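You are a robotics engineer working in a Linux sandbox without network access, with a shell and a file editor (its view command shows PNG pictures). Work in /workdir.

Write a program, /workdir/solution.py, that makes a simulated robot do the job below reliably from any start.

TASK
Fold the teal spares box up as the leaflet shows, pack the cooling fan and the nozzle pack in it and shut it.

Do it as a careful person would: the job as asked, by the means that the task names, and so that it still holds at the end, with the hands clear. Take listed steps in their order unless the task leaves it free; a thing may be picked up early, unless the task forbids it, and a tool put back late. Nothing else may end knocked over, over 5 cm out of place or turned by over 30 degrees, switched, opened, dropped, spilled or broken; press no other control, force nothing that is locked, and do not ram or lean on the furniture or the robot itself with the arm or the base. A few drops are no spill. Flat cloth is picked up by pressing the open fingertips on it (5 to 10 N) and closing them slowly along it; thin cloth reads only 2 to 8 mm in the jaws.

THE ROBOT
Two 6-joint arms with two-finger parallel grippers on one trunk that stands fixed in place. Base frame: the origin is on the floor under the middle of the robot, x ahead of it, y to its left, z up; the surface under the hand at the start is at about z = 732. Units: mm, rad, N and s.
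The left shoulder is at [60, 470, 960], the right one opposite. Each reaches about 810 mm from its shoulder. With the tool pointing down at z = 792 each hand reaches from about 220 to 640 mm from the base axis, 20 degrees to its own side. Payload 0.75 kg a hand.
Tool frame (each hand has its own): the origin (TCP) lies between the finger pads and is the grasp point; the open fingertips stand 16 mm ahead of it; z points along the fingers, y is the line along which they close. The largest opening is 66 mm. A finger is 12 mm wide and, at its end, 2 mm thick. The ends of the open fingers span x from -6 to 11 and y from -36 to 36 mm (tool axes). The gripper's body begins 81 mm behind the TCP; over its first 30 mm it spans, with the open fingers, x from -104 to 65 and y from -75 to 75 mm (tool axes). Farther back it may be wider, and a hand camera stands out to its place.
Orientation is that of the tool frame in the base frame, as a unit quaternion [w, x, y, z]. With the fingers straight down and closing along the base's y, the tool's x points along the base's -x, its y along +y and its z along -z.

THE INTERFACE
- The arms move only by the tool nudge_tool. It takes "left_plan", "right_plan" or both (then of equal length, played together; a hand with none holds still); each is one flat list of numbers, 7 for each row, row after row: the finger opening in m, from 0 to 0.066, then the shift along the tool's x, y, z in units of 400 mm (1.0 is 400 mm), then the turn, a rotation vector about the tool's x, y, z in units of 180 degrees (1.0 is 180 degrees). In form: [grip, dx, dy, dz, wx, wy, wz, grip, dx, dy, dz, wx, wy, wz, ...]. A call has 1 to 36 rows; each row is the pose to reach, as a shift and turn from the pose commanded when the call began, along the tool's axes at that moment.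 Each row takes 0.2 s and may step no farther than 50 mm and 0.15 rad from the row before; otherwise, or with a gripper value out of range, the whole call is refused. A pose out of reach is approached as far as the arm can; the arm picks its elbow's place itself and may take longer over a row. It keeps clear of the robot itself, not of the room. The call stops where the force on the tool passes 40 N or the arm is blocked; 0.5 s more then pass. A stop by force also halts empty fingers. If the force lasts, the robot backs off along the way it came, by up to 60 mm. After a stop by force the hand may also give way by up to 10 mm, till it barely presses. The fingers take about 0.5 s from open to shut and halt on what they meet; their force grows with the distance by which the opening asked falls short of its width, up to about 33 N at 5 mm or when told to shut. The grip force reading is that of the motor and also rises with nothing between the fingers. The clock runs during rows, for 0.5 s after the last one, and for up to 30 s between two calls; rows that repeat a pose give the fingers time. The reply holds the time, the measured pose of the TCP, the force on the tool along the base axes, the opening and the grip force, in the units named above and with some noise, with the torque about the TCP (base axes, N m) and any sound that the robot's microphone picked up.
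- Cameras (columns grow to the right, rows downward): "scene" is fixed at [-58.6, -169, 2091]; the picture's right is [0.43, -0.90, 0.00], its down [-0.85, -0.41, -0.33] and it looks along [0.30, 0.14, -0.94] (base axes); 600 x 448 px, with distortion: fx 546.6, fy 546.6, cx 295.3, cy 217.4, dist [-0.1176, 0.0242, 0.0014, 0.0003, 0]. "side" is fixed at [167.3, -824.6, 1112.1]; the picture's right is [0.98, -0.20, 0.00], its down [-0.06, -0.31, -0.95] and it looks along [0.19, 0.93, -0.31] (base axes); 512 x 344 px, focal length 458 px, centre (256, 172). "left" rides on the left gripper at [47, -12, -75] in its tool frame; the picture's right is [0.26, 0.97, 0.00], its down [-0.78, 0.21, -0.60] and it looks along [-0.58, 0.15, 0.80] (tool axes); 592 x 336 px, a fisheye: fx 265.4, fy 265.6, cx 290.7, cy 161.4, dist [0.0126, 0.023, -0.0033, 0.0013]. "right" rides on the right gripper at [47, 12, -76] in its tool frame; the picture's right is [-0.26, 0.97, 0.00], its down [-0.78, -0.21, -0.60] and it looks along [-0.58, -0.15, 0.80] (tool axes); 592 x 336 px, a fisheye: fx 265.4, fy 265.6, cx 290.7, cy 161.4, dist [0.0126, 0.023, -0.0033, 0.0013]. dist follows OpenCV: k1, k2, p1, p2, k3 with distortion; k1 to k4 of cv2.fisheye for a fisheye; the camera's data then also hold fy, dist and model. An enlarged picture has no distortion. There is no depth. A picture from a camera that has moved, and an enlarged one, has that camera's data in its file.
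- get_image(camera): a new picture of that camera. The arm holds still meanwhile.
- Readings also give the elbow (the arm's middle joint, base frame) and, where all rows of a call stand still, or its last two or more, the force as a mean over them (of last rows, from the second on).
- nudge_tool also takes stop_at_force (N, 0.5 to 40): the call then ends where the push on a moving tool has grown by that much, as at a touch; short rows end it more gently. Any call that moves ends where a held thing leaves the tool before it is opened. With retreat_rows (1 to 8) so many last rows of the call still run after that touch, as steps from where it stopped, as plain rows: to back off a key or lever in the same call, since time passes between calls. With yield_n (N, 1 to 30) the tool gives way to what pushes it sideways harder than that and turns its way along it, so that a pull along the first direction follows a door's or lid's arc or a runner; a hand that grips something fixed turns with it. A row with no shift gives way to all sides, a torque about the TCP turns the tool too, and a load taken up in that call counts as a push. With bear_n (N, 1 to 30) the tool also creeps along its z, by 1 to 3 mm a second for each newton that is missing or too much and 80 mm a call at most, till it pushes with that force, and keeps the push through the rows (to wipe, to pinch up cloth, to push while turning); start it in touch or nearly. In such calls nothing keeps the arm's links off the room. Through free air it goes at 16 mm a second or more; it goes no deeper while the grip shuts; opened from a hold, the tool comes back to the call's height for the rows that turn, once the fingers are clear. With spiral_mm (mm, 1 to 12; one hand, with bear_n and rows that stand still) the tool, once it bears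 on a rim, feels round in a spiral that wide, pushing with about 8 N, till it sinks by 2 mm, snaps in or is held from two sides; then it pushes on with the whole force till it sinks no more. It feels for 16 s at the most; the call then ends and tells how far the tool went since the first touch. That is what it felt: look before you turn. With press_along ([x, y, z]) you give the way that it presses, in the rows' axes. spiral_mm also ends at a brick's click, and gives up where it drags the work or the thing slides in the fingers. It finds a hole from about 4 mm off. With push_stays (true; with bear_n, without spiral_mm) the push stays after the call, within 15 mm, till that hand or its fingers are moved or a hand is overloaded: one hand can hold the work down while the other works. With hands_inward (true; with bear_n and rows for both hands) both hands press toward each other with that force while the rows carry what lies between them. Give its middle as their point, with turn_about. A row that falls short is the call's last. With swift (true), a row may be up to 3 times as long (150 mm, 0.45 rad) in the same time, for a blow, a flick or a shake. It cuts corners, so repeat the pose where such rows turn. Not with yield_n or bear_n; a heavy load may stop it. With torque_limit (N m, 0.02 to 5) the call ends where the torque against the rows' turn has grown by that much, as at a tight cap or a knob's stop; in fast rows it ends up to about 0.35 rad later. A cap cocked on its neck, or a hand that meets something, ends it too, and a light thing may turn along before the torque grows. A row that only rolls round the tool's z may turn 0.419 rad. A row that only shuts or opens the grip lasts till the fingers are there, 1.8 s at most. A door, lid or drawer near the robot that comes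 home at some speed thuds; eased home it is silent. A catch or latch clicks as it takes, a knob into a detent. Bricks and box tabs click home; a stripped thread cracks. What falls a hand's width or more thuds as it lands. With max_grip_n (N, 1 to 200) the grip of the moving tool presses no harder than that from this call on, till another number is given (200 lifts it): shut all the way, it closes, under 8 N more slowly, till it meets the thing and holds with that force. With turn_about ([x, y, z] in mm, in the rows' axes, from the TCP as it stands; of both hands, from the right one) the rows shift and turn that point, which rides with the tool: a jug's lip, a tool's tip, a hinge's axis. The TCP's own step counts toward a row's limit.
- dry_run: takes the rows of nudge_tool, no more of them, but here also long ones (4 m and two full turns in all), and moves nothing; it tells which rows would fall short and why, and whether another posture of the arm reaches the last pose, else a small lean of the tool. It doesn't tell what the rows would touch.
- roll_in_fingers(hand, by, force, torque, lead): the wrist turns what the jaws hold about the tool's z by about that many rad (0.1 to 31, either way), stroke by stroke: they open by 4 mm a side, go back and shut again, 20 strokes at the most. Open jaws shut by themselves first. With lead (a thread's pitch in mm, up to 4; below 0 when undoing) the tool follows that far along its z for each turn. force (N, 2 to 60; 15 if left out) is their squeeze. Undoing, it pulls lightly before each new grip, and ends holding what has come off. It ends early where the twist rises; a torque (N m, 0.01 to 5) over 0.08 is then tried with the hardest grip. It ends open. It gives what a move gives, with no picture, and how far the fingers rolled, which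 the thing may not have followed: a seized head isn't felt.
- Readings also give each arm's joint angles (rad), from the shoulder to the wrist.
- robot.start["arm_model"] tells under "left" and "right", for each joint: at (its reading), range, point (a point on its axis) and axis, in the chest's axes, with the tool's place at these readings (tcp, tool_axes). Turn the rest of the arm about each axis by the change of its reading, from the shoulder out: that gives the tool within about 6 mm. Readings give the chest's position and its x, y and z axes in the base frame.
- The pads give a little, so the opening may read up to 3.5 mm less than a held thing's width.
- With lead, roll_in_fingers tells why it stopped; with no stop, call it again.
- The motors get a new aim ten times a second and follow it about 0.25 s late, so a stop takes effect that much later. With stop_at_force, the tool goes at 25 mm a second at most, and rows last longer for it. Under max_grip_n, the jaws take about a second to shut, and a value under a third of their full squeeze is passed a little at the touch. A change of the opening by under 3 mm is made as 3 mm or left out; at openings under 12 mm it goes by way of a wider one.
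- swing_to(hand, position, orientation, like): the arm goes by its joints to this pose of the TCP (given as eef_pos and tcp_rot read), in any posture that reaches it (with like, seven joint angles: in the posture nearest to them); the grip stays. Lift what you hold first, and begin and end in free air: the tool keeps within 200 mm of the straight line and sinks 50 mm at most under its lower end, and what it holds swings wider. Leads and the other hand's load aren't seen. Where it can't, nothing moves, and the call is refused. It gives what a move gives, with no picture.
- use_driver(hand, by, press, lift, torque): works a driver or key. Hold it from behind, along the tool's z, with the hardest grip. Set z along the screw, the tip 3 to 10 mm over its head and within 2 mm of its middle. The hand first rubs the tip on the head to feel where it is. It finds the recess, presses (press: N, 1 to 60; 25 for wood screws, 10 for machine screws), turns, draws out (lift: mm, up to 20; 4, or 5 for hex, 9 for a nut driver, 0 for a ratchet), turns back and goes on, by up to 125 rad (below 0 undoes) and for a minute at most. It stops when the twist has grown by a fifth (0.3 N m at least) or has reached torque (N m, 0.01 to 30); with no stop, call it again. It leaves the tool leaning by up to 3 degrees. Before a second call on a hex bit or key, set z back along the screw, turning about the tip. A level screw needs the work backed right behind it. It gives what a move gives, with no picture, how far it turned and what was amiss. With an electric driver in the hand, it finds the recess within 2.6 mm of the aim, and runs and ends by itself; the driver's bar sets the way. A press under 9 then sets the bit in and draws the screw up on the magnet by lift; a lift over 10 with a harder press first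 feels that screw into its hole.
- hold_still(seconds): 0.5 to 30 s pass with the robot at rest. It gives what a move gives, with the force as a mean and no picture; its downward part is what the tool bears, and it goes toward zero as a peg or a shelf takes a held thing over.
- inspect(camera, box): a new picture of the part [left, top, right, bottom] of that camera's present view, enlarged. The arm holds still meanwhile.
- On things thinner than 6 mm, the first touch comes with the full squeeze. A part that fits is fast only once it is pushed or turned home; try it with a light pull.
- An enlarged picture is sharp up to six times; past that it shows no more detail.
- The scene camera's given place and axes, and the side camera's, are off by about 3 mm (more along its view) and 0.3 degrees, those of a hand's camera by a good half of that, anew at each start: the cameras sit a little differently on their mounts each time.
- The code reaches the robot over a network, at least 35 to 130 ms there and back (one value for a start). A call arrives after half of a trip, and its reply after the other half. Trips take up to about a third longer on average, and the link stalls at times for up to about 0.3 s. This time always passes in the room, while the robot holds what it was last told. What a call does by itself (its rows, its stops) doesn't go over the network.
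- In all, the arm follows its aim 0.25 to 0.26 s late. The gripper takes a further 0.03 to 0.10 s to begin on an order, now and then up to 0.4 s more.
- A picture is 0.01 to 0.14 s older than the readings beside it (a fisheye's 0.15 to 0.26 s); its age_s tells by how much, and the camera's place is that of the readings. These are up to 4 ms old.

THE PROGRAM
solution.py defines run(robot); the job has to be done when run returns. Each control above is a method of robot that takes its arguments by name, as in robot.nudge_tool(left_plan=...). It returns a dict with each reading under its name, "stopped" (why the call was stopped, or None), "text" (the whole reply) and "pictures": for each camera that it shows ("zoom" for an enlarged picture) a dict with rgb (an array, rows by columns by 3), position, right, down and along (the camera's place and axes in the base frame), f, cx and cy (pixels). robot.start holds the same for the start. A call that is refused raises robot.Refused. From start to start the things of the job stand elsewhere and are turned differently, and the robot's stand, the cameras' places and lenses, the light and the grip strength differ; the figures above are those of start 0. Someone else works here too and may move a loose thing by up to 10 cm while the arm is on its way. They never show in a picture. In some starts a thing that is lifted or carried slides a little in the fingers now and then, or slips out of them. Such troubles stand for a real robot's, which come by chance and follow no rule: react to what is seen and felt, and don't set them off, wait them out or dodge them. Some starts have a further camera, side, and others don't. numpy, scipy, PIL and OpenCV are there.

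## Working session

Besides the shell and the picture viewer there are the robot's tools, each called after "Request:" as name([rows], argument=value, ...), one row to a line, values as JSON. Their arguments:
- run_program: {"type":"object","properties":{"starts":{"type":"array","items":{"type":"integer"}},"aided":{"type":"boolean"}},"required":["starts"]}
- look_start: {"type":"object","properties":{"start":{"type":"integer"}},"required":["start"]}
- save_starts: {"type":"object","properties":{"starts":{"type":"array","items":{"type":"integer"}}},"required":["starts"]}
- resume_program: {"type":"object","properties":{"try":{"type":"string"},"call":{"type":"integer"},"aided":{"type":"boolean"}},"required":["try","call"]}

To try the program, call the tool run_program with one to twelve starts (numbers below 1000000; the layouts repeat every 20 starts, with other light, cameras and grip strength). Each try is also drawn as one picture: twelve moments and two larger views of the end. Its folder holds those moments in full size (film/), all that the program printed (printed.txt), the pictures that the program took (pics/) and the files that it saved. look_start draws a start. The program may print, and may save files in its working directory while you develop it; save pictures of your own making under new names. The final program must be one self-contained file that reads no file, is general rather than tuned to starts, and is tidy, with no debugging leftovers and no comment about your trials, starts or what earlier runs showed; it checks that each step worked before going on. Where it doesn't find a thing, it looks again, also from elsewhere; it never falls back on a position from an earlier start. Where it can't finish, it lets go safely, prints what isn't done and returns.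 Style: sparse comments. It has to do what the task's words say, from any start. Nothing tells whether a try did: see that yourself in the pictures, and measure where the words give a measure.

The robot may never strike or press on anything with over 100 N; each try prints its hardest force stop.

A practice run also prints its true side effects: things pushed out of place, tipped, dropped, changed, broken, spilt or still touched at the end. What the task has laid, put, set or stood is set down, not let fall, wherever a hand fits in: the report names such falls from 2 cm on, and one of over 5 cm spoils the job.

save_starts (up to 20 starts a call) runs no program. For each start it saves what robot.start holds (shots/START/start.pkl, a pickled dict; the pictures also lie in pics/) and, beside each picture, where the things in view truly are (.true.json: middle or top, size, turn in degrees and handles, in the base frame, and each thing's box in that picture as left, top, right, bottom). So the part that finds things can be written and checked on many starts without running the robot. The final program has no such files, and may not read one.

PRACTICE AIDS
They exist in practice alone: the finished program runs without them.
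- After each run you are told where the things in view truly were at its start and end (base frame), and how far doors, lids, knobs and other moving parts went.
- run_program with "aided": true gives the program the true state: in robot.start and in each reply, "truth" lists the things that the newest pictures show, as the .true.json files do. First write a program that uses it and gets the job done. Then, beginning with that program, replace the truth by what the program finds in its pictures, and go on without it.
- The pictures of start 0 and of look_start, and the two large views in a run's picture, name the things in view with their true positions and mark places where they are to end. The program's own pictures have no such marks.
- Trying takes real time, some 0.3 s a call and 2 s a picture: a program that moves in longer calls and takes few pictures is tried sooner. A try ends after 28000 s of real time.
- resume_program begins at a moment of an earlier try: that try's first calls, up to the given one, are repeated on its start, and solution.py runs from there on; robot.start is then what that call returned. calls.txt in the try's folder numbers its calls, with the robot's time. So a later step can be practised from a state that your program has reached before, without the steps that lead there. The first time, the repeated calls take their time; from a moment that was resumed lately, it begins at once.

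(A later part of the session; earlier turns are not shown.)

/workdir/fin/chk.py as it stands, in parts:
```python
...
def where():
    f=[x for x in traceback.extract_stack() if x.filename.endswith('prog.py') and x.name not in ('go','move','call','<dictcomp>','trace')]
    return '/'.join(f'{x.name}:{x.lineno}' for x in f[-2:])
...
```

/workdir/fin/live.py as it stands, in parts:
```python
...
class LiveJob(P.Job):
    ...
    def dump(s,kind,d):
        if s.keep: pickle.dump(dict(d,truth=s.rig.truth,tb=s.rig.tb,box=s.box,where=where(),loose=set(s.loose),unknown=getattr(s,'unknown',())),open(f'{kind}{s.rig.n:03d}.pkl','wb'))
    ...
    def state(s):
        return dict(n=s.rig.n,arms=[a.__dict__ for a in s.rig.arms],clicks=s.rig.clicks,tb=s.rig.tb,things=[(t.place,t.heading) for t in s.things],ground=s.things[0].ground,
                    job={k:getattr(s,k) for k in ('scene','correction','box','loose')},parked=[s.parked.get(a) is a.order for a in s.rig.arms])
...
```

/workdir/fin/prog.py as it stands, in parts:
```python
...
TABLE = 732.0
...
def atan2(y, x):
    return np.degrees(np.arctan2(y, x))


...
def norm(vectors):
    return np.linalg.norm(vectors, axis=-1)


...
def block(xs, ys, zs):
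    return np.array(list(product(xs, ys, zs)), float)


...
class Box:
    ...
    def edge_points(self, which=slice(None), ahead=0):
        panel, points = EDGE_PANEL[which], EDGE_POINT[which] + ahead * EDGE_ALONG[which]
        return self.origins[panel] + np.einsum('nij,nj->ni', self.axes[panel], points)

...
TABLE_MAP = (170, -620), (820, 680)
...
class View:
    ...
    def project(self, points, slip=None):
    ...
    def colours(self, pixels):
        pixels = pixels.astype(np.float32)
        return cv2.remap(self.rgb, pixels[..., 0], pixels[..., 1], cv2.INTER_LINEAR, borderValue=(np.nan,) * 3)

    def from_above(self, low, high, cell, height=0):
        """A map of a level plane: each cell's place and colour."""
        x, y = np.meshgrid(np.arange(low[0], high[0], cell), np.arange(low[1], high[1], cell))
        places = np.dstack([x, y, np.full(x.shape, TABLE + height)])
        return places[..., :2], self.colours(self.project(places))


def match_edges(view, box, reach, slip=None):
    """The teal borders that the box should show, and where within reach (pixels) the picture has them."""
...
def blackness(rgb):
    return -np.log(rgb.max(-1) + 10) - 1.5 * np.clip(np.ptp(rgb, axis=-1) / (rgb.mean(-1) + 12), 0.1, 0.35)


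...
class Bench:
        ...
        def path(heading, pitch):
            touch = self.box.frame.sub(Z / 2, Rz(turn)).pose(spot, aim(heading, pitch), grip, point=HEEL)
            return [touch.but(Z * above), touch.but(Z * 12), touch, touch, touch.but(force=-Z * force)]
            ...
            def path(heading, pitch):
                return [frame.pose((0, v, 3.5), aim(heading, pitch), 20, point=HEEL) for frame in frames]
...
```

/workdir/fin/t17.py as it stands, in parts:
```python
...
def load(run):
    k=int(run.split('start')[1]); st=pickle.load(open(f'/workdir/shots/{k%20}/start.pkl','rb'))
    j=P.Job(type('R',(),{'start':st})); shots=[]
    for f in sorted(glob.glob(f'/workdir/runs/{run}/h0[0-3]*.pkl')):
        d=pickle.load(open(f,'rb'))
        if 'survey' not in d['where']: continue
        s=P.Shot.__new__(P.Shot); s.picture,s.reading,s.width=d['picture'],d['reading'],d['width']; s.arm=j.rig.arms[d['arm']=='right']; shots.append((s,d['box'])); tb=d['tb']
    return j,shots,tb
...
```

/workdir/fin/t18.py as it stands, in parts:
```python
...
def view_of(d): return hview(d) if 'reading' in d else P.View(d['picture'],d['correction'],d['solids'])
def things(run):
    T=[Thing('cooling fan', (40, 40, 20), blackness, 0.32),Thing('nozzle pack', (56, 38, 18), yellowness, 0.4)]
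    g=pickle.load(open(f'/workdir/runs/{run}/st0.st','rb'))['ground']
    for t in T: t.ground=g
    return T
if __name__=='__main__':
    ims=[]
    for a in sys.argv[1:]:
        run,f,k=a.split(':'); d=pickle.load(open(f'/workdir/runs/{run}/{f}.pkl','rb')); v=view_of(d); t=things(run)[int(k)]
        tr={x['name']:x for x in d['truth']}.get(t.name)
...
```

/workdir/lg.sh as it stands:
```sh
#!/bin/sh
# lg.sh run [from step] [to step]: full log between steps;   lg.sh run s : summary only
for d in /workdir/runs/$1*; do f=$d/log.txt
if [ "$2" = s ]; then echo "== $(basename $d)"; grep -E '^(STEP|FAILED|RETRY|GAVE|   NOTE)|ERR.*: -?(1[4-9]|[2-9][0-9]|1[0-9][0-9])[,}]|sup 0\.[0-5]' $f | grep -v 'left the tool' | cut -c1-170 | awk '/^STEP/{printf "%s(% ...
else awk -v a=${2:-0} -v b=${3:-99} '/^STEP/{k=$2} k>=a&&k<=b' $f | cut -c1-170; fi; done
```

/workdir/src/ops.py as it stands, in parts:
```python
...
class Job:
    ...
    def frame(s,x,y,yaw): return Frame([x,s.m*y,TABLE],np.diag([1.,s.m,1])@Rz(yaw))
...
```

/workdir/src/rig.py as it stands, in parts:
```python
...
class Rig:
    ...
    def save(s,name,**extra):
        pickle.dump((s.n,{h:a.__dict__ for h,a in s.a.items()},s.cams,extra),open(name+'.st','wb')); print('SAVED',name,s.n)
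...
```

```bash
cd /workdir/fin; cat > t20.py <<'EOF'
from t18 import *
def draw(v,box,col,im):
    which,targets,normals,found=match_edges(v,box,3)
    for p,f in zip(v.project(box.edge_points(which)),found): cv2.circle(im,tuple(p.round().astype(int).tolist()),1,col if f else (255,0,0),-1)
    return found.sum(),len(found)
if __name__=='__main__':
  ims=[]
  for a in sys.argv[1:]:
    run,f=a.split(':'); d=pickle.load(open(f'/workdir/runs/{run}/{f}.pkl','rb')); v=view_of(d)
    raw=d['picture']['rgb']; im=raw.copy(); print(a,d['where'],draw(v,d['box'],(255,255,0),im),d['box'].state.round(),d['loose'])
    ims.append(np.hstack([raw,im]))
  Image.fromarray(np.vstack(ims)).save('/workdir/tmp/t20.png')
EOF
python3 t20.py 072_start211:s413 072_start211:s421 072_start211:s431
```

```text
072_start211:s413 confirm:909/look:805 (np.int64(72), 88) [404.  13. 182.  90.  90.  90.  88.  83.  88.  90.  90.  90.  90.  91.
  89.  92.  97.] {'back wall', 'far wing', 'far back ear', 'near wing', 'lid', 'near back ear', 'flap'}
072_start211:s421 take_stock:832/look:805 (np.int64(113), 182) [403.   9. 183.  90.  90.  90.  95.  83.  88.  90.  90.  90.  90.  91.
  88.  92.  97.] {'back wall', 'far wing', 'far back ear', 'near wing', 'lid', 'near back ear', 'flap'}
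072_start211:s431 take_stock:832/look:805 (np.int64(190), 225) [403.  15. 183.  90.  90.  90.  89.   6.  88.  90.  90.  90.  90.  92.
  85.  90.  97.] {'back wall', 'far wing', 'far back ear', 'near wing', 'lid', 'near back ear', 'flap'}
```

View /workdir/tmp/t20.png

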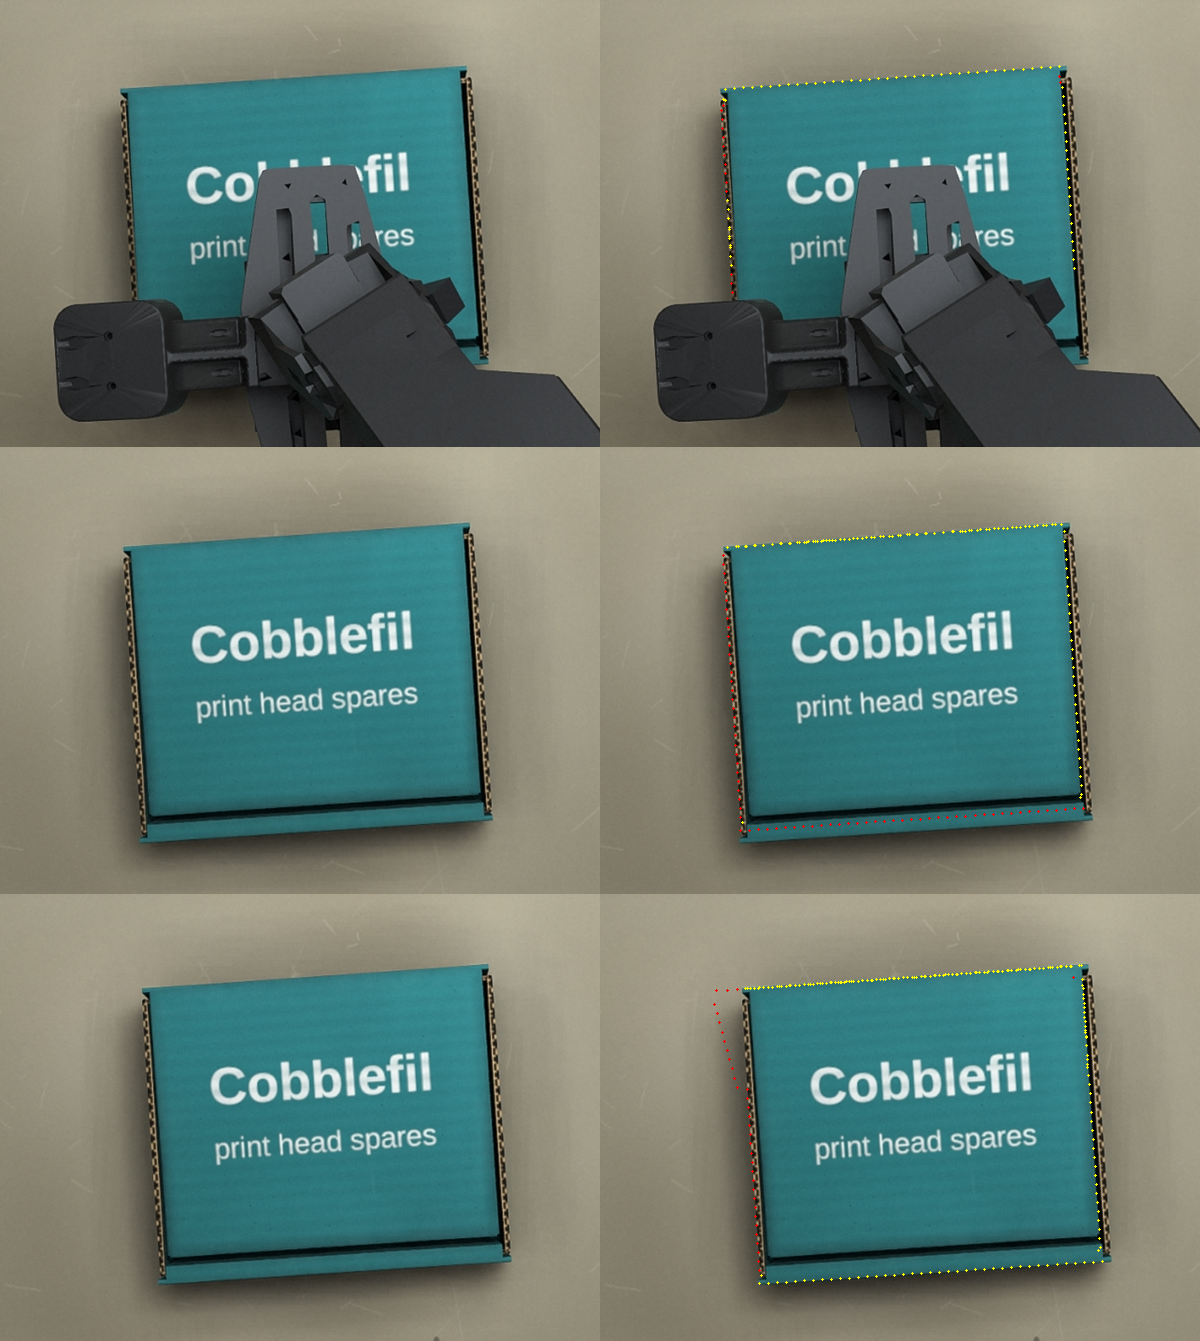

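```bash
cd /workdir; ./lg.sh 072_start214 15 15 | cut -c1-150; ./lg.sh 072_start218 0 0 | cut -c1-150; for s in 210 211 212 213 214 215 216 217 218 219; do echo == $s; ./lg.sh 072_start$s 2 3 | grep -E 'fold_side:10(1[5-9]|2[0-9]|3[0-3])' | grep -v LOOK | cut -c1-130 | head -20 | awk '{print}' | wc -l; done
```

```text
STEP 15 pack the cooling fan call 330 real 882
CARRY cooling fan [683. 385. 732.] 0.0 ([682.0, 379.0, 742.0], 87.0) to [426.1  10.  735. ]
   333 approach:776 [402.8  -2.5 183. ]   F* e[1,-1,-1] f[-1,1,2] w66
   335 carry:1410 [402.8  -2.5 183. ]   F* e[-2,0,1] f[0,1,2] w66
   336 carry:1411 [402.8  -2.5 183. ]   F* e[1,1,-1] f[-7,1,-2] w0
FAILED the cooling fan is not in the grip
   337 clear:769 [402.9  -2.5 183. ]   F* e[-1,-2,0] f[1,0,-2] w0
LOOK 339 carry_out:1512/take_stock:832 [404.6   0.8 183.3] sup 0.92 moved 0.1 cpu 0.2 {} ERR [1.8 3.3 0.3] {}
RETRY 15 1
CARRY cooling fan [741.5 364.  732. ] 0.0 ([738.0, 360.0, 742.0], 87.0) to [426.1  10.  735. ]
   342 approach:776 [402.8  -2.5 183. ]   F* e[2,0,-2] f[6,-1,1] w64
FAILED the left hand cannot reach [729. 366. 764.]
   344 clear:769 [402.9  -2.5 183. ]   F* e[1,-1,1] f[-3,0,0] w64
LOOK 346 carry_out:1512/take_stock:832 [404.6   0.8 183.3] sup 0.92 moved 0.0 cpu 0.2 {} ERR [1.8 3.3 0.3] {}
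RETRY 15 2
CARRY cooling fan [741.5 364.  732. ] 0.0 ([738.0, 360.0, 742.0], 87.0) to [627.5 367.5 732. ]
   350 approach:776 [402.8  -2.5 183. ]   F* e[0,-1,-2] f[-1,0,2] w64
   352 carry:1410 [402.9  -2.5 183. ]   F* e[1,-1,1] f[6,-2,1] w64
   353 carry:1411 [402.9  -2.5 183. ]   F* e[0,-1,0] f[5,-1,4] w40
   354 carry:1415 [402.9  -2.5 183. ]   F* e[2,-1,-3] f[-6,1,-3] w40
   355 carry:1417 [402.8  -2.5 183. ]   F* e[1,0,-1] f[-5,1,-3] w40
   356 carry:1419 [402.8  -2.5 183. ]   F* e[2,1,1] f[2,-1,10] w40
   357 carry:1425 [402.8  -2.5 183. ]   F* e[-2,0,3] f[0,0,-1] w50
   358 carry:1426 [402.8  -2.5 183. ]   F* e[1,0,1] f[1,0,-3] w50
   359 clear:769 [402.8  -2.5 183. ]   F* e[0,0,0] f[-1,1,-3] w50
CARRY cooling fan [639.5 368.5 732. ] 6.0 ([638.0, 363.0, 742.0], 96.0) to [426.1  10.  735. ]
   363 approach:776 [402.8  -2.5 183. ]   F* e[1,1,-1] f[0,1,1] w65
   365 carry:1410 [402.8  -2.5 183. ]   F* e[0,0,0] f[4,0,1] w65
   366 carry:1411 [402.8  -2.5 183. ]   F* e[-1,-1,0] f[4,-1,2] w39
   367 carry:1415 [402.8  -2.5 183. ]   F* e[0,-1,-1] f[0,0,-3] w39
   368 carry:1417 [402.8  -2.5 183.1]   F* e[0,0,-1] f[0,1,1] w39
   369 carry:1419 [402.8  -2.5 183.1]   F* e[1,0,2] f[0,2,9] w39
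   370 carry:1425 [402.8  -2.6 183.1]   F* e[-1,3,6] f[-1,2,0] w49
   371 carry:1426 [402.8  -2.6 183.1]   F* e[0,-1,-1] f[0,0,-2] w49
   372 clear:769 [402.8  -2.6 183.1]   F* e[1,0,-2] f[0,0,-2] w49
LOOK 374 is_packed:1475/take_stock:832 [404.6   0.8 183.3] sup 0.92 moved 0.0 cpu 0.2 {} ERR [1.9 3.3 0.3] {}
LOOK 376 carry_out:1512/take_stock:832 [404.6   0.8 183.3] sup 0.92 moved 0.0 cpu 0.1 {} ERR [1.9 3.3 0.3] {}
   5 survey:859 [465.3  21.7 164.3]   B* e[0,1,-2] f[2,5,0] w66
   7 survey:859 [465.3  21.7 164.3]   B* e[1,0,-1] f[0,-1,1] w66
   9 survey:859 [465.4  21.7 164.3]   B* e[0,1,-1] f[1,5,1] w66
   11 survey:859 [465.3  21.7 164.3]   B* e[0,0,-1] f[0,-2,2] w66
   13 survey:859 [465.3  21.7 164.3]   B* e[-1,-1,0] f[0,1,-2] w66
   15 survey:859 [465.3  21.7 164.3]   B* e[0,1,-2] f[2,5,1] w66
   17 clear:769 [465.3  21.7 164.3]   B* e[0,2,0] f[0,1,-3] w66
LOOK 19 calibrate:869/survey:863 [468.5  24.  164.2] sup 0.82 moved 0.1 cpu 0.2 {} ERR [ 3.4  2.3 -0.1] {}
   20 survey:859 [465.4  21.7 164.3]   F* e[2,-1,-2] f[5,-4,0] w66
   22 survey:859 [465.4  21.7 164.3]   F* e[1,0,-2] f[1,-1,0] w66
   24 survey:859 [465.3  21.7 164.3]   F* e[0,-1,-2] f[4,-3,2] w66
   26 survey:859 [465.4  21.7 164.3]   F* e[0,0,-2] f[0,1,2] w66
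   28 survey:859 [465.4  21.7 164.3]   F* e[0,-1,-1] f[-1,0,-2] w66
   30 survey:859 [465.4  21.7 164.3]   F* e[0,0,-1] f[3,-2,2] w66
   32 clear:769 [465.4  21.7 164.3]   F* e[2,1,-4] f[0,0,-3] w66
LOOK 34 calibrate:869/survey:863 [468.5  24.  164.2] sup 0.82 moved 0.0 cpu 0.2 {} ERR [ 3.4  2.3 -0.1] {}
LOOK 35 prepare:1523/calibrate:906 [465.9  24.3 164.2] sup 0.81 moved 2.8 cpu 0.1 {} ERR [ 0.8  2.6 -0.1] {}
CAL left [-0.6  0.1 -0.3  0.8  0.6 -3.1] [-1.   0.3  0.1  0.   0.2  0. ]
CAL right [ 0.9 -0.1  0.1 -3.3  0.1  3.4] [ 0.6  0.1 -0.3 -0.1  0.   0. ]
STEP 0 make room for the blank beside the cooling fan call 36 real 85
CARRY cooling fan [537.5 304.  732. ] 9.0 ([538.0, 307.0, 742.0], 100.0) to [565. 315. 732.]
   40 approach:776 [465.4  21.7 164.3]   B* e[0,1,-2] f[-1,-1,1] w66
   42 carry:1410 [465.4  21.7 164.3]   B* e[0,2,0] f[-1,-1,2] w66
   43 carry:1411 [465.4  21.7 164.3]   B* e[2,1,-2] f[0,0,1] w0
FAILED the cooling fan is not in the grip
   44 clear:769 [465.4  21.7 164.3]   B* e[1,0,-2] f[0,0,-4] w0
LOOK 46 carry_out:1512/take_stock:832 [465.9  24.2 164.2] sup 0.82 moved 0.0 cpu 0.1 {} ERR [ 0.8  2.5 -0.1] {}
RETRY 0 1
LOOK 49 carry_out:1512/take_stock:832 [465.9  24.2 164.1] sup 0.82 moved 0.0 cpu 0.1 {} ERR [ 0.8  2.5 -0.1] {}
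== 210
4
== 211
4
== 212
4
== 213
4
== 214
4
== 215
4
== 216
4
== 217
4
== 218
4
== 219
4
```

```bash
cd /workdir; ./lg.sh 072_start211 3 3 | cut -c1-150;  ./lg.sh 072_start216 3 3 | cut -c1-150
```

```text
STEP 3 fold up the near side call 99 real 226
   100 drag:937 [403.7  20.3 156.4]   F* e[3,-1,-2] f[6,-1,1] w20 B* e[0,1,-1] f[1,5,1] w19
LOOK 101 bring:978/drag:938 [404.9  16.2 155.3] sup 0.94 moved 0.2 cpu 0.2 {} ERR [ 1.1 -4.1 -1.1] {}
   102 drag:940 [403.9  20.1 156.3]   F* e[4,-1,-1] f[1,1,10] w20 B* e[-1,2,0] f[-1,-1,11] w20
   103 drag:942 [407.9  26.2 159.5]   F* e[3,-3,0] f[-7,2,1] w20 B* e[-1,1,1] f[4,6,10] w20
   104 drag:944 [407.8  26.5 159.5]   F* e[-1,-1,3] f[2,-1,-2] w20 B* e[0,-1,2] f[0,-1,-3] w19
   105 clear:769 [407.9  26.5 159.5]   F* e[1,-2,-1] f[1,0,-2] w20 B e[0,-1,2] f[0,1,-2] w19
   107 clear:769 [407.9  26.5 159.5]   B* e[0,0,0] f[0,1,-2] w19
LOOK 109 fold_side:1006/bring:980 [409.   22.4 158.5] sup 0.87 moved 21.0 cpu 0.2 {} ERR [ 1.2 -4.1 -1.1] {}
   110 press:918 [407.9  26.5 159.5]   B* e[0,0,-2] f[3,5,2] w60
LOOK 111 press:919/confirm:909 [409.1  22.4 158.5] sup 0.84 moved 0.1 cpu 0.1 {} ERR [ 1.2 -4.1 -1. ] {}
   112 press:920 [408.   26.6 159.5]   B* e[-1,2,0] f[-3,-8,17] w60
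LOOK 113 fold_side:1007/press:921 [409.3  22.5 158.5] sup 0.86 moved 0.2 cpu 0.2 {} ERR [ 1.3 -4.1 -1. ] {}
   114 fold_side:1031 [407.9  26.2 159.5]   F* e[2,0,-4] f[5,-2,1] w66 B e[-1,3,1] f[-3,-9,17] w60
   115 fold_side:1033 [407.8  26.  159.5]   F* e[2,-1,-1] f[6,-5,11] w66 B e[-1,3,1] f[-2,-9,17] w60
   116 fold_side:1034 [407.6  25.9 159.5]   F* e[2,1,0] f[10,-3,10] w66 B e[0,3,0] f[-2,-7,17] w60
   117 fold_side:1038 [409.3  24.2 159. ]   F* e[-1,0,-1] f[16,-2,-1] w66 B* e[-3,4,1] f[-7,1,18] w60
   118 fold_side:1041 [410.3  23.4 159. ]  ns=24 F* e[1,0,-8] f[17,-1,3] w66 B e[-3,4,1] f[-7,0,16] w60
   119 fold_side:1043 [410.4  23.4 158.9]  ns=6 F* e[0,-1,1] f[-4,2,-3] w66 B* e[-4,4,1] f[1,4,18] w60
LOOK 120 carry_out:1509/fold_side:1044 [411.5  19.4 157.9] sup 0.89 moved 5.8 cpu 0.1 {} ERR [ 1.1 -4.1 -1. ] {'ns': -6}
   121 fold_side:1047 [410.4  23.5 159. ]   F* e[0,-1,-1] f[4,-3,7] w66 B e[-4,5,1] f[1,5,18] w60
   122 fold_side:1049 [410.5  23.4 158.9]   F* e[1,0,0] f[19,-8,16] w66 B e[-4,4,1] f[-1,3,16] w60
   123 fold_side:1050 [411.6  23.1 158.8]  ns=139 nfe=-7 nbe=-7 F* e[3,0,-1] f[10,-2,7] w66 B e[-5,5,0] f[0,4,17] w60
   125 fold_side:1052 [411.8  23.1 158.8]  ns=83 nfe=0 nbe=0 F* e[0,-1,1] f[-5,1,-2] w66 B e[-5,4,1] f[0,6,20] w60
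   126 clear:769 [411.8  23.1 158.8]   F* e[-1,-1,1] f[1,0,-3] w66 B e[-5,4,1] f[-1,5,20] w60
   128 clear:769 [411.5  24.7 158.8]   B* e[-2,1,-2] f[0,0,-3] w60
LOOK 130 carry_out:1512/take_stock:832 [412.5  20.8 157.8] sup 0.91 moved 2.1 cpu 0.9 {'ns': 83} ERR [ 1.  -3.9 -1. ] {}
STEP 3 fold up the near side call 95 real 213
   96 drag:937 [409.8  16.8 155.1]   F* e[0,-1,-1] f[5,-1,2] w20 B* e[0,2,-3] f[1,4,1] w20
LOOK 97 bring:978/drag:938 [402.9  18.3 155.4] sup 0.82 moved 0.5 cpu 0.1 {} ERR [-6.9  1.6  0.3] {}
   98 drag:940 [409.8  16.8 155.1]   F* e[3,-2,0] f[2,0,12] w20 B* e[0,3,0] f[0,2,12] w20
   99 drag:942 [415.6  22.  158.9]   F* e[3,-3,1] f[-7,2,1] w20 B* e[0,0,1] f[4,4,9] w20
   100 drag:944 [415.6  22.2 158.9]   F* e[-1,0,4] f[0,-1,-1] w20 B* e[0,0,2] f[-1,1,-2] w20
   101 clear:769 [415.6  22.2 158.9]   F e[-2,0,5] f[0,0,-2] w20 B* e[0,2,1] f[0,-1,-3] w20
   103 clear:769 [415.6  22.3 158.9]   F* e[1,-1,-1] f[0,1,-3] w20
LOOK 105 fold_side:1006/bring:980 [408.7  24.  159.2] sup 0.84 moved 26.0 cpu 0.2 {} ERR [-6.8  1.8  0.3] {}
   106 press:918 [415.6  22.2 158.9]   B* e[-1,2,-1] f[3,4,0] w60
LOOK 107 press:919/confirm:909 [408.7  24.  159.2] sup 0.80 moved 0.2 cpu 0.1 {} ERR [-6.9  1.7  0.3] {}
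   108 press:920 [415.8  22.4 158.8]   B* e[0,2,2] f[-3,-11,15] w60
LOOK 109 fold_side:1007/press:921 [408.9  24.1 159.2] sup 0.80 moved 0.3 cpu 0.1 {} ERR [-6.9  1.7  0.4] {}
   110 fold_side:1031 [415.6  22.1 158.9]   F* e[0,-2,-3] f[3,-2,2] w66 B e[1,3,1] f[-3,-9,16] w60
   111 fold_side:1033 [415.5  21.8 158.9]   F* e[0,-1,-2] f[1,0,3] w66 B e[1,4,1] f[-3,-9,16] w60
   112 fold_side:1034 [415.4  21.6 158.9]   F* e[-1,-3,-2] f[7,-2,3] w66 B e[0,4,1] f[-2,-9,16] w60
   113 fold_side:1038 [416.2  20.5 158.7]   F* e[-2,-2,-2] f[14,-2,-2] w66 B* e[0,4,1] f[-4,3,17] w60
   114 fold_side:1041 [417.9  19.4 158.8]  ns=27 F* e[0,-2,-7] f[18,-3,4] w66 B e[-2,5,1] f[-5,2,16] w60
   115 fold_side:1043 [418.   19.4 158.8]  ns=8 F* e[1,0,0] f[-4,2,-3] w66 B* e[-3,5,1] f[1,3,18] w60
LOOK 116 carry_out:1509/fold_side:1044 [411.3  20.8 159.1] sup 0.72 moved 4.2 cpu 0.1 {} ERR [-6.7  1.4  0.3] {'ns': -8}
   117 fold_side:1047 [418.   19.4 158.8]   F* e[0,-2,-2] f[1,-1,2] w66 B e[-3,5,1] f[0,4,19] w60
   118 fold_side:1049 [418.1  19.4 158.8]  ns=6 F* e[-1,-3,-3] f[11,-2,4] w66 B e[-3,5,1] f[-1,3,18] w60
   119 fold_side:1050 [419.5  18.9 158.7]  ns=139 nfe=-7 nbe=-7 F* e[1,0,1] f[8,-3,7] w66 B e[-4,5,1] f[0,2,18] w60
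   121 fold_side:1052 [419.7  18.9 158.6]  ns=83 nfe=0 nbe=0 F* e[0,-1,-1] f[-4,3,-3] w66 B e[-4,4,1] f[0,7,21] w60
   122 clear:769 [419.4  20.5 158.7]   F e[1,0,-1] f[-3,1,-2] w66 B* e[-1,2,-1] f[1,1,-3] w60
   124 clear:769 [419.4  20.5 158.7]   F* e[-1,-1,-1] f[0,1,-4] w66
LOOK 126 carry_out:1512/take_stock:832 [412.8  22.2 159.1] sup 0.92 moved 2.2 cpu 1.0 {'ns': 83} ERR [-6.6  1.8  0.3] {}
```

```bash
cd /workdir/fin; cat t14.py; cat dryrun.py; cat trouble.py; cat ed.py; cat build.sh; ls ../runs | tr '\n' ' '; df -h /workdir | tail -1
```

```text
from dryrun import *
from multiprocessing import Pool
P.Shot=FakeShot; DryRig.do_check=False
def one(a):
    k,x,y,h,which=a
    j=DryJob(k); j.clear(); j.front_arm,j.lid_arm=j.rig.arms[::j.b0.mirror]
    j.box=j.b0.moved(P.FOR_LID).bent({**dict.fromkeys(P.NAMES[1:],90),'back wall':32,'lid':0,'flap':57})
    t=j.things[which]; t.place=np.array([x,y,732.]); t.heading=h; j.held=39; j.carry=lambda *a:P.Job.carry(j,*a)
    j.things[1-which].place=np.array([400,900,732.])
    try: j.pack(t,0); return '.'
    except P.Failed as f: return 'L' if 'lid hangs' in str(f) else 'R' if 'reach' in str(f) else '?'
if __name__=='__main__':
    with Pool(2) as p:
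        for which,ys in ((1,range(-130,-440,-50)),(0,range(180,540,50))):
            for y in ys:
                print(y,*[''.join(p.map(one,[(1,x,y,h,which) for h in (0,25,50,75,100,140)])) for x in range(230,760,65)],flush=True)
from chk import *
import json,glob
from boxm import truth_state
def start_truth(k):
    tr={}
    for f in glob.glob(f'/workdir/shots/{k}/pics/*.true.json'):
        d=json.load(open(f)); d=d if isinstance(d,list) else d.get('things',d)
        for t in d: tr[t['name']]=t
    return tr
class DryRig(P.Rig):
    time=0; calls=0; do_check=True
    def put(s,a,q,pose):
        a.read_q=q; a.read_p,a.read_R=a.tool(q); a.goal,a.goal_q=pose,q; a.order=(a.read_p,a.read_R); a.width=pose.grip
        if pose.grip<1:
            w={x.name for x in traceback.extract_stack()}; a.width=8.5 if ('raise_back' in w or 'lock_front' in w) and a is s.job.front_arm and 'haul' not in w else s.job.held if 'carry' in w else 2
            if 'press_tabs_home' in w and a is s.job.front_arm: s.clicks+=2
    def swing(s,a,pose):
        q=a.solve(pose); tr=[(P.Pose(*a.tool(x),pose.grip,point=(0,0,0)),x) for x in np.linspace(a.goal_q,q,16)]
        if s.do_check and s.job.box is not None: check(s,{a:tr},s.job.box)
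        s.put(a,q,pose); s.time+=2; s.calls+=1
    def move(s,paths,speed=100,turn=30,hold=1,**kw):
        tr={a:s.trace(a,p) for a,p in s.sample(paths,speed,turn,hold).items()}; s.rows(tr,0)
        if s.do_check: check(s,tr,s.job.box)
        for a,L in tr.items(): s.put(a,L[-1][1],L[-1][0])
        s.time+=len(L)*0.2+0.6; s.calls+=1
    def wait(s,t): s.time+=t
class DryJob(P.Job):
    looks=0
    def __init__(s,k):
        class R: start=pickle.load(open(f'/workdir/shots/{k}/start.pkl','rb'))
        P.Rig,old=DryRig,P.Rig; super().__init__(R); P.Rig=old; s.rig.job=s; s.tr=tr=start_truth(k); pose,_=truth_state(list(tr.values()))
        m=-1 if abs(P.wrap(pose[2]))<90 else 1; s.b0=P.Box(np.r_[pose[0],m*pose[1],pose[2]%360 if m>0 else P.wrap(-pose[2])+180,np.zeros(14)],m)
        for t in s.things: t.place=np.array([*tr[t.name]['centre'][:2],732.]); t.heading=tr[t.name]['yaw']; t.find=lambda *a:True; t.candidates=lambda *a,t=t:[(1,t.place,0)]
    def prepare(s):
        s.clear(); s.box=s.b0; s.front_arm,s.lid_arm=s.rig.arms[::s.box.mirror]
        for a in s.rig.arms: s.survey(a)
    def overview(s,*a): s.looks+=1
    def look(s,*unknown):
        s.looks+=1
        E={'side':82,'ear':95,'wing':92,'flap':56}
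        for n in unknown:
            if n.split()[-1] in E: s.expect({n:E[n.split()[-1]]})
            if n=='flap': s.expect({'back wall':32})
        return 0
    def drag(s,goal): super().drag(goal); s.box=s.box.moved(goal)
    def haul(s,goal): super().haul(goal); s.box=s.box.moved(goal)
    def carry(s,thing,*a): s.held=39; print('carry',thing.name,thing.place,a[0]); super().carry(thing,*a)
    def set_aside(s,thing): s.carry(thing,np.array([520,-370*s.box.mirror,732.]),(85,75,65,55),25)
class FakeShot:
    def __init__(s,*a): pass
    def view(s): pass
if __name__=='__main__':
    P.Shot=FakeShot
    for k in map(int,sys.argv[1:]):
        j=DryJob(k); print('== start',k,j.b0.place); j.do(); print('time',j.rig.time,'calls',j.rig.calls,'looks',j.looks)
from live import *
class T(LiveJob):
    mode=''
    def overview(s,*a):
        v=super().overview(*a)
        if 'blind' in s.mode and 'locate' in where(): v.rgb[:]=120
        return v
    def locate(s,thing):
        super().locate(thing); T={t['name']:t for t in s.rig.truth or []}.get(thing.name); log('LOCATED',thing.name,thing.place,thing.heading,T and (T['centre'],T['yaw']))
    def under_lid(s,xy):
        t=s.things[1]; s.bring(P.FOR_LID+130*P.Y,25); s.locate(t); s.carry(t,np.array([*xy,TABLE]),(85,75,65),25); s.clear(); s.bring(P.FOR_LID,25)
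    def pack(s,thing,attempt):
        if 'under' in s.mode and attempt==0 and thing is s.things[1]: s.under_lid(s.xy); log('PLACED UNDER')
        if 'slip' in s.mode and attempt==0:
            go=s.go
            def slip(arm,*path,**kw):
                if kw.get('speed')==140:
                    s.go=go; mid=arm.goal.toward(path[0],s.share[s.things.index(thing)]); go(arm,mid,**kw); go(arm,mid.but(grip=66),hold=3); log('SLIPPED')
                go(arm,*path,**kw)
            s.go=slip
        super().pack(thing,attempt)
    def shut(s,attempt):
        if 'abort' in s.mode and attempt==0:
            look=s.look
            def l(*u):
                if s.box['lid']>40: s.look=look; raise P.Failed('test abort')
                return look(*u)
            s.look=l
        if 'notuck' in s.mode and attempt==0:
            move=s.move
            def m(paths,**kw):
                if kw.get('speed')==22: s.move=move; s.clear(s.front_arm); paths={s.lid_arm:paths[s.lid_arm]}; go=s.go; s.go=lambda arm,*p,**k: go(arm,*p,**k) if arm is s.lid_arm else (setattr(s,'go',go))
                move(paths,**kw)
            s.move=m
        super().shut(attempt)
def sub(path,*pairs):
    s=open('/workdir/fin/'+path).read()
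    for a,b in zip(pairs[::2],pairs[1::2]):
        assert s.count(a)==1,(s.count(a),a)
        s=s.replace(a,b)
    open('/workdir/fin/'+path,'w').write(s)
#!/bin/sh
cd /workdir/fin && cat p1.py p2.py p3.py p4.py > prog.py && python3 -c "import prog"
002_start8 003_start1 004_start6 005_start12 006_start12 007_start12 008_start12 009_start12 010_start12 011_start12 012_start12 013_start12 014_start12 015_start12 016_start12 017_start12 018_start12 019_start12 020_start12 021_start12 022_start12 023_start12 024_start12 025_start12 026_start12 027_start12 028_start12 029_start12 030_start12 031_start12 032_start12 033_start12 034_start12 035_start12 036_start12 037_start12 038_start12 039_start12 040_start12 041_start12 042_start12 043_start12 044_start6 045_start6 046_start6 047_start6 048_start6 049_start6 050_start6 051_start6 052_start0 052_start10 052_start14 052_start2 053_start0 053_start10 053_start14 053_start2 054_start16 054_start17 054_start19 054_start5 055_start101 055_start103 059_start101 059_start131 059_start4 059_start7 060_start106 060_start108 060_start109 060_start112 060_start113 060_start115 060_start118 060_start119 061_start112 062_start112 063_start112 064_start200 064_start201 064_start202 064_start203 064_start204 064_start205 064_start206 064_start207 064_start208 064_start209 065_start201 066_start201 067_start201 068_start201 069_start201 070_start201 071_start201 072_start210 072_start211 072_start212 072_start213 072_start214 072_start215 072_start216 072_start217 072_start218 072_start219 /dev/vda        252G  9.3G   72G  12% /
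```

```bash
cd /workdir/fin; cp prog.py /workdir/tmp/prog_072.py; cat > t21.py <<'EOF'
from t18 import *
from multiprocessing import Pool
def stands_out2(feature, size, cell, eye):
    score,head=so(feature,size,cell,eye)
    layers = np.dstack([np.nan_to_num(feature), np.isfinite(feature)]).astype(np.float32)
    half = int((np.hypot(*size[:2]) / 2 + 18) / cell)
    grid = np.dstack(np.meshgrid(*[np.arange(-half, half + 1) * cell] * 2))
    top=grid + (eye[:2] - grid) * 0.5*size[2] / eye[2]
    def mean(mask):
        total, share = cv2.split(cv2.filter2D(layers, -1, mask / mask.sum(), borderType=cv2.BORDER_CONSTANT))
        return np.where(share > 0.5, total / (share + 1e-6), np.nan)
    r=norm(top); ring=(r>10)&(r<18); ang=atan2(top[...,1],top[...,0])%360//90
    hub=np.nan_to_num(np.min([mean(ring&(ang==k)) for k in range(4)],0)-mean(r<5))
    return score,head,hub
so=P.stands_out
def one(f):
    d=pickle.load(open(f,'rb')); w=d['where']; run=f.split('/')[-2]
    last=w.split('/')[-1]
    if not any(k in last for k in ('locate','is_packed','carry:','views')): return
    tr={x['name']:x for x in d['truth'] or []}.get('cooling fan')
    if not tr or tr['centre'][2]>750: return
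    try: t=things(run)[0]
    except Exception: return
    if t.ground is None: return
    v=view_of(d); p=np.array([*tr['centre'][:2],TABLE])
    px=v.project(p+P.block((-38,38),(-38,38),(10,)))
    if not np.isfinite(v.colours(px[None])).all(): return
    if 'views' in last: low,high,cell=*TABLE_MAP,3
    elif 'is_packed' in last: c=d['box'].frame.origin; low,high,cell=c-100,c+100,1.5
    else: low,high,cell=p-75,p+75,1.5
    places,rgb=v.from_above(low,high,cell,10); mid=np.array([*places.mean((0,1)),TABLE+10])
    s,h,hub=stands_out2(blackness(rgb),t.size,cell,v.eye-mid); s[t.ground.query(places)[0]>32]=-1
    dist=norm(places-p[:2])
    if dist.min()>3: return
    out=[]
    for sc in (s,s+0.5*hub.clip(0,1)):
        a=np.where(dist<20,sc,-9); b=np.unravel_index(a.argmax(),a.shape)
        out+=[a.max(),sc[dist>25].max(),*(places[b]-p[:2]),(h[b]-tr['yaw']+45)%90-45]
    return (run,os.path.basename(f),last.split(':')[0],*np.round(out,2),round(float(hub[dist<10].max()),2))
if __name__=='__main__':
    fs=sorted(f for r in ('059','060','064','072') for f in glob.glob(f'/workdir/runs/{r}_*/[sh]*.pkl'))
    with Pool(2) as p: R=[r for r in p.map(one,fs,20) if r]
    pickle.dump(R,open('/workdir/tmp/t21.pkl','wb'))
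    for kind in sorted({r[2] for r in R}):
        A=np.array([r[3:] for r in R if r[2]==kind]); print(kind,len(A))
        for o,n in ((0,'old'),(5,'new')): print('  ',n,'true min',A[:,o].min(),'false max',A[:,o+1].max(),'margin',np.sort(A[:,o]-A[:,o+1])[:4].round(2),'pos rms',A[:,o+2:o+4].std(0).round(1),'head rms',np.sqrt((A[:,o+4]**2).mean()).round(1),np.sort(np.abs(A[:,o+4]))[-3:])
        print('   hub min',np.sort(A[:,10])[:4])
EOF
time python3 t21.py
```

```text
carry 34
   old true min -0.0 false max 0.78 margin [-0.26 -0.02  0.04  0.06] pos rms [4.2 6. ] head rms 16.0 [39. 40. 44.]
   new true min 0.01 false max 0.93 margin [-0.01  0.21  0.22  0.24] pos rms [3.9 5.5] head rms 14.5 [36. 37. 44.]
   hub min [0.01 0.61 0.63 0.81]
is_packed 77
   old true min 0.37 false max 0.76 margin [-0.39 -0.07 -0.06 -0.06] pos rms [3.8 2.9] head rms 13.9 [43. 44. 44.]
   new true min 0.82 false max 0.76 margin [0.09 0.37 0.37 0.38] pos rms [3.4 2.8] head rms 15.8 [43. 43. 43.]
   hub min [1.2  1.2  1.2  1.21]
locate 55
   old true min 0.36 false max 0.79 margin [-0.4   0.12  0.15  0.19] pos rms [4.1 3.7] head rms 9.0 [24. 27. 43.]
   new true min 0.83 false max 0.79 margin [0.05 0.62 0.63 0.63] pos rms [3.9 3.6] head rms 8.3 [18. 27. 43.]
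   hub min [1.1  1.1  1.16 1.16]
views 138
   old true min 0.28 false max 0.73 margin [-0.36 -0.15 -0.04  0.  ] pos rms [4.4 3.3] head rms 12.5 [42. 42. 44.]
   new true min 0.78 false max 0.73 margin [0.14 0.32 0.38 0.41] pos rms [4.2 3.2] head rms 12.3 [42. 42. 42.]
   hub min [0.47 0.63 0.65 0.66]
real	1m53.745s
user	3m34.391s
sys	0m3.373s
```

```bash
cd /workdir/fin; python3 - <<'EOF'
import pickle
R=pickle.load(open('/workdir/tmp/t21.pkl','rb'))
for r in R:
    if r[2]=='carry' or (r[2]=='locate' and (abs(r[12])>12 or r[8]-r[9]<0.3)): print(r[0],r[1],r[2],*[float(x) for x in r[3:]])
EOF
```

```text
064_start200 h041.pkl carry 0.8 0.01 1.5 -3.0 -4.0 1.3 0.01 1.5 -3.0 -4.0 1.4
064_start200 h350.pkl carry 0.73 -0.01 1.5 -3.0 -3.0 1.23 -0.01 1.5 -3.0 -3.0 1.24
064_start201 h381.pkl carry 0.72 -0.01 4.5 1.5 -3.0 1.22 -0.01 4.5 1.5 -3.0 1.19
064_start202 h041.pkl carry 0.9 0.08 1.5 0.0 -1.0 1.4 0.08 1.5 0.0 -1.0 1.58
064_start202 h326.pkl carry 0.92 0.12 1.5 -1.5 2.0 1.42 0.12 1.5 -1.5 2.0 1.52
064_start203 h350.pkl carry 0.63 0.1 -9.0 4.5 -2.0 1.13 0.1 -9.0 4.5 -2.0 1.24
064_start204 h334.pkl carry 0.76 0.01 -1.5 -1.5 -3.0 1.26 0.01 -1.5 -1.5 -3.0 1.35
064_start204 h343.pkl carry 0.71 0.02 -1.5 0.0 -8.0 1.21 0.02 -1.5 0.0 -8.0 1.43
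064_start205 h337.pkl carry 0.73 0.13 -1.5 -1.5 -6.0 1.23 0.15 -1.5 -1.5 -6.0 1.6
064_start205 h353.pkl carry -0.0 0.02 -10.5 16.5 40.0 0.01 0.02 -7.5 18.0 37.0 0.01
064_start206 h044.pkl carry 0.73 0.65 6.0 -13.5 -3.0 1.12 0.65 6.0 -9.0 -6.0 0.81
064_start206 h054.pkl carry 0.76 0.72 7.5 -18.0 3.0 1.12 0.9 7.5 -16.5 3.0 0.61
064_start206 h344.pkl carry 0.72 0.01 -1.5 1.5 -3.0 1.22 0.01 -1.5 1.5 -3.0 1.29
064_start207 h339.pkl carry 0.84 0.1 -3.0 7.5 -3.0 1.34 0.1 -3.0 7.5 -3.0 1.53
064_start208 h044.pkl carry 0.84 0.78 6.0 10.5 -4.0 1.14 0.93 6.0 9.0 -1.0 0.63
064_start209 h352.pkl carry 0.67 0.04 -3.0 0.0 -2.0 1.17 0.04 -3.0 0.0 -2.0 1.53
072_start210 h347.pkl carry 0.67 0.17 1.5 0.0 2.0 1.17 0.17 1.5 0.0 2.0 1.55
072_start211 h357.pkl carry 0.73 0.15 4.5 -4.5 1.0 1.23 0.31 4.5 -4.5 1.0 1.27
072_start212 h334.pkl carry 0.85 -0.0 -1.5 4.5 -5.0 1.35 -0.0 -1.5 4.5 -5.0 1.42
072_start213 h327.pkl carry 0.71 0.19 -6.0 3.0 -5.0 1.21 0.29 -6.0 3.0 -5.0 1.23
072_start214 h364.pkl carry 0.67 0.0 -3.0 7.5 -3.0 1.17 0.0 -3.0 7.5 -3.0 1.28
072_start216 h349.pkl carry 0.54 0.2 -6.0 0.0 -6.0 1.04 0.23 -6.0 0.0 -6.0 1.31
072_start216 h384.pkl carry 0.36 0.18 -4.5 1.5 -18.0 0.85 0.22 -4.5 1.5 -18.0 1.32
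072_start216 h414.pkl carry 0.38 0.24 -3.0 1.5 -8.0 0.88 0.33 -3.0 1.5 -8.0 1.36
072_start216 h427.pkl carry 0.36 0.14 -9.0 4.5 -39.0 0.77 0.15 -6.0 1.5 -18.0 1.3
072_start216 s347.pkl locate 0.4 0.21 -3.0 -6.0 -27.0 0.9 0.21 -3.0 -6.0 -27.0 1.41
072_start217 h347.pkl carry 0.72 0.01 -3.0 4.5 -8.0 1.22 0.01 -3.0 4.5 -8.0 1.35
072_start217 h363.pkl carry 0.58 0.08 -1.5 4.5 -44.0 1.08 0.09 -1.5 4.5 -44.0 1.41
072_start217 h373.pkl carry 0.58 0.1 0.0 4.5 -33.0 1.08 0.1 0.0 4.5 -33.0 1.41
072_start217 h386.pkl carry 0.57 0.11 -3.0 7.5 -39.0 1.04 0.11 -3.0 6.0 -36.0 1.45
072_start217 h419.pkl carry 0.69 0.06 0.0 4.5 -4.0 1.19 0.06 0.0 4.5 -4.0 1.22
072_start217 h435.pkl carry 0.27 0.53 -3.0 0.0 16.0 0.77 0.53 -3.0 0.0 16.0 1.26
072_start217 s361.pkl locate 0.62 0.47 -1.5 7.5 -23.0 1.1 0.47 0.0 6.0 -17.0 1.6
072_start217 s370.pkl locate 0.62 0.41 -1.5 7.5 -24.0 1.11 0.41 0.0 6.0 -18.0 1.56
072_start217 s417.pkl locate 0.67 0.1 -1.5 6.0 -43.0 1.17 0.1 -1.5 6.0 -43.0 1.76
072_start217 s433.pkl locate 0.39 0.79 -1.5 7.5 -11.0 0.84 0.79 0.0 7.5 -11.0 1.68
072_start218 h041.pkl carry 0.85 0.02 0.0 0.0 -4.0 1.35 0.02 0.0 0.0 -4.0 1.31
072_start218 h322.pkl carry 0.87 0.08 0.0 1.5 1.0 1.37 0.21 0.0 1.5 1.0 1.41
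072_start219 h332.pkl carry 0.8 0.13 4.5 0.0 -5.0 1.3 0.25 4.5 0.0 -5.0 1.41
```

```bash
cd /workdir/fin; python3 t18.py 064_start206:h054:0 064_start208:h044:0 072_start217:h363:0 072_start216:s347:0
```

```text
064_start206:h054:0 set_aside:1444/carry:1400 ([409.0, 360.0, 742.0], 99.0)
    0.76 [417. 341. 732.] 12.0
    0.53 [408. 380. 732.] 6.0
    0.39 [426. 302. 732.] 12.0
    0.08 [427.5 420.5 732. ] 3.0
064_start208:h044:0 set_aside:1444/carry:1400 ([530.0, 335.0, 742.0], -164.0)
    0.84 [536.5 349.  732. ] 21.0
    0.51 [533.5 308.5 732. ] 66.0
    0.45 [541.  389.5 732. ] 63.0
    0.1 [535. 268. 732.] 72.0
072_start217:h363:0 pack:1470/carry:1404 ([430.0, 11.0, 745.0], -85.0)
    0.58 [429.  16. 732.] 51.0
    0.1 [397.5  82.  732. ] 0.0
    0.1 [502.5  56.5 732. ] 21.0
    0.06 [469.5  16.  732. ] 57.0
072_start216:s347:0 pack:1465/locate:1370 ([373.0, 399.0, 742.0], 90.0)
    0.41 [369.  393.5 732. ] 3.0
    0.14 [321. 326. 732.] 6.0
    0.13 [444. 440. 732.] 39.0
    0.11 [327. 440. 732.] 42.0
```

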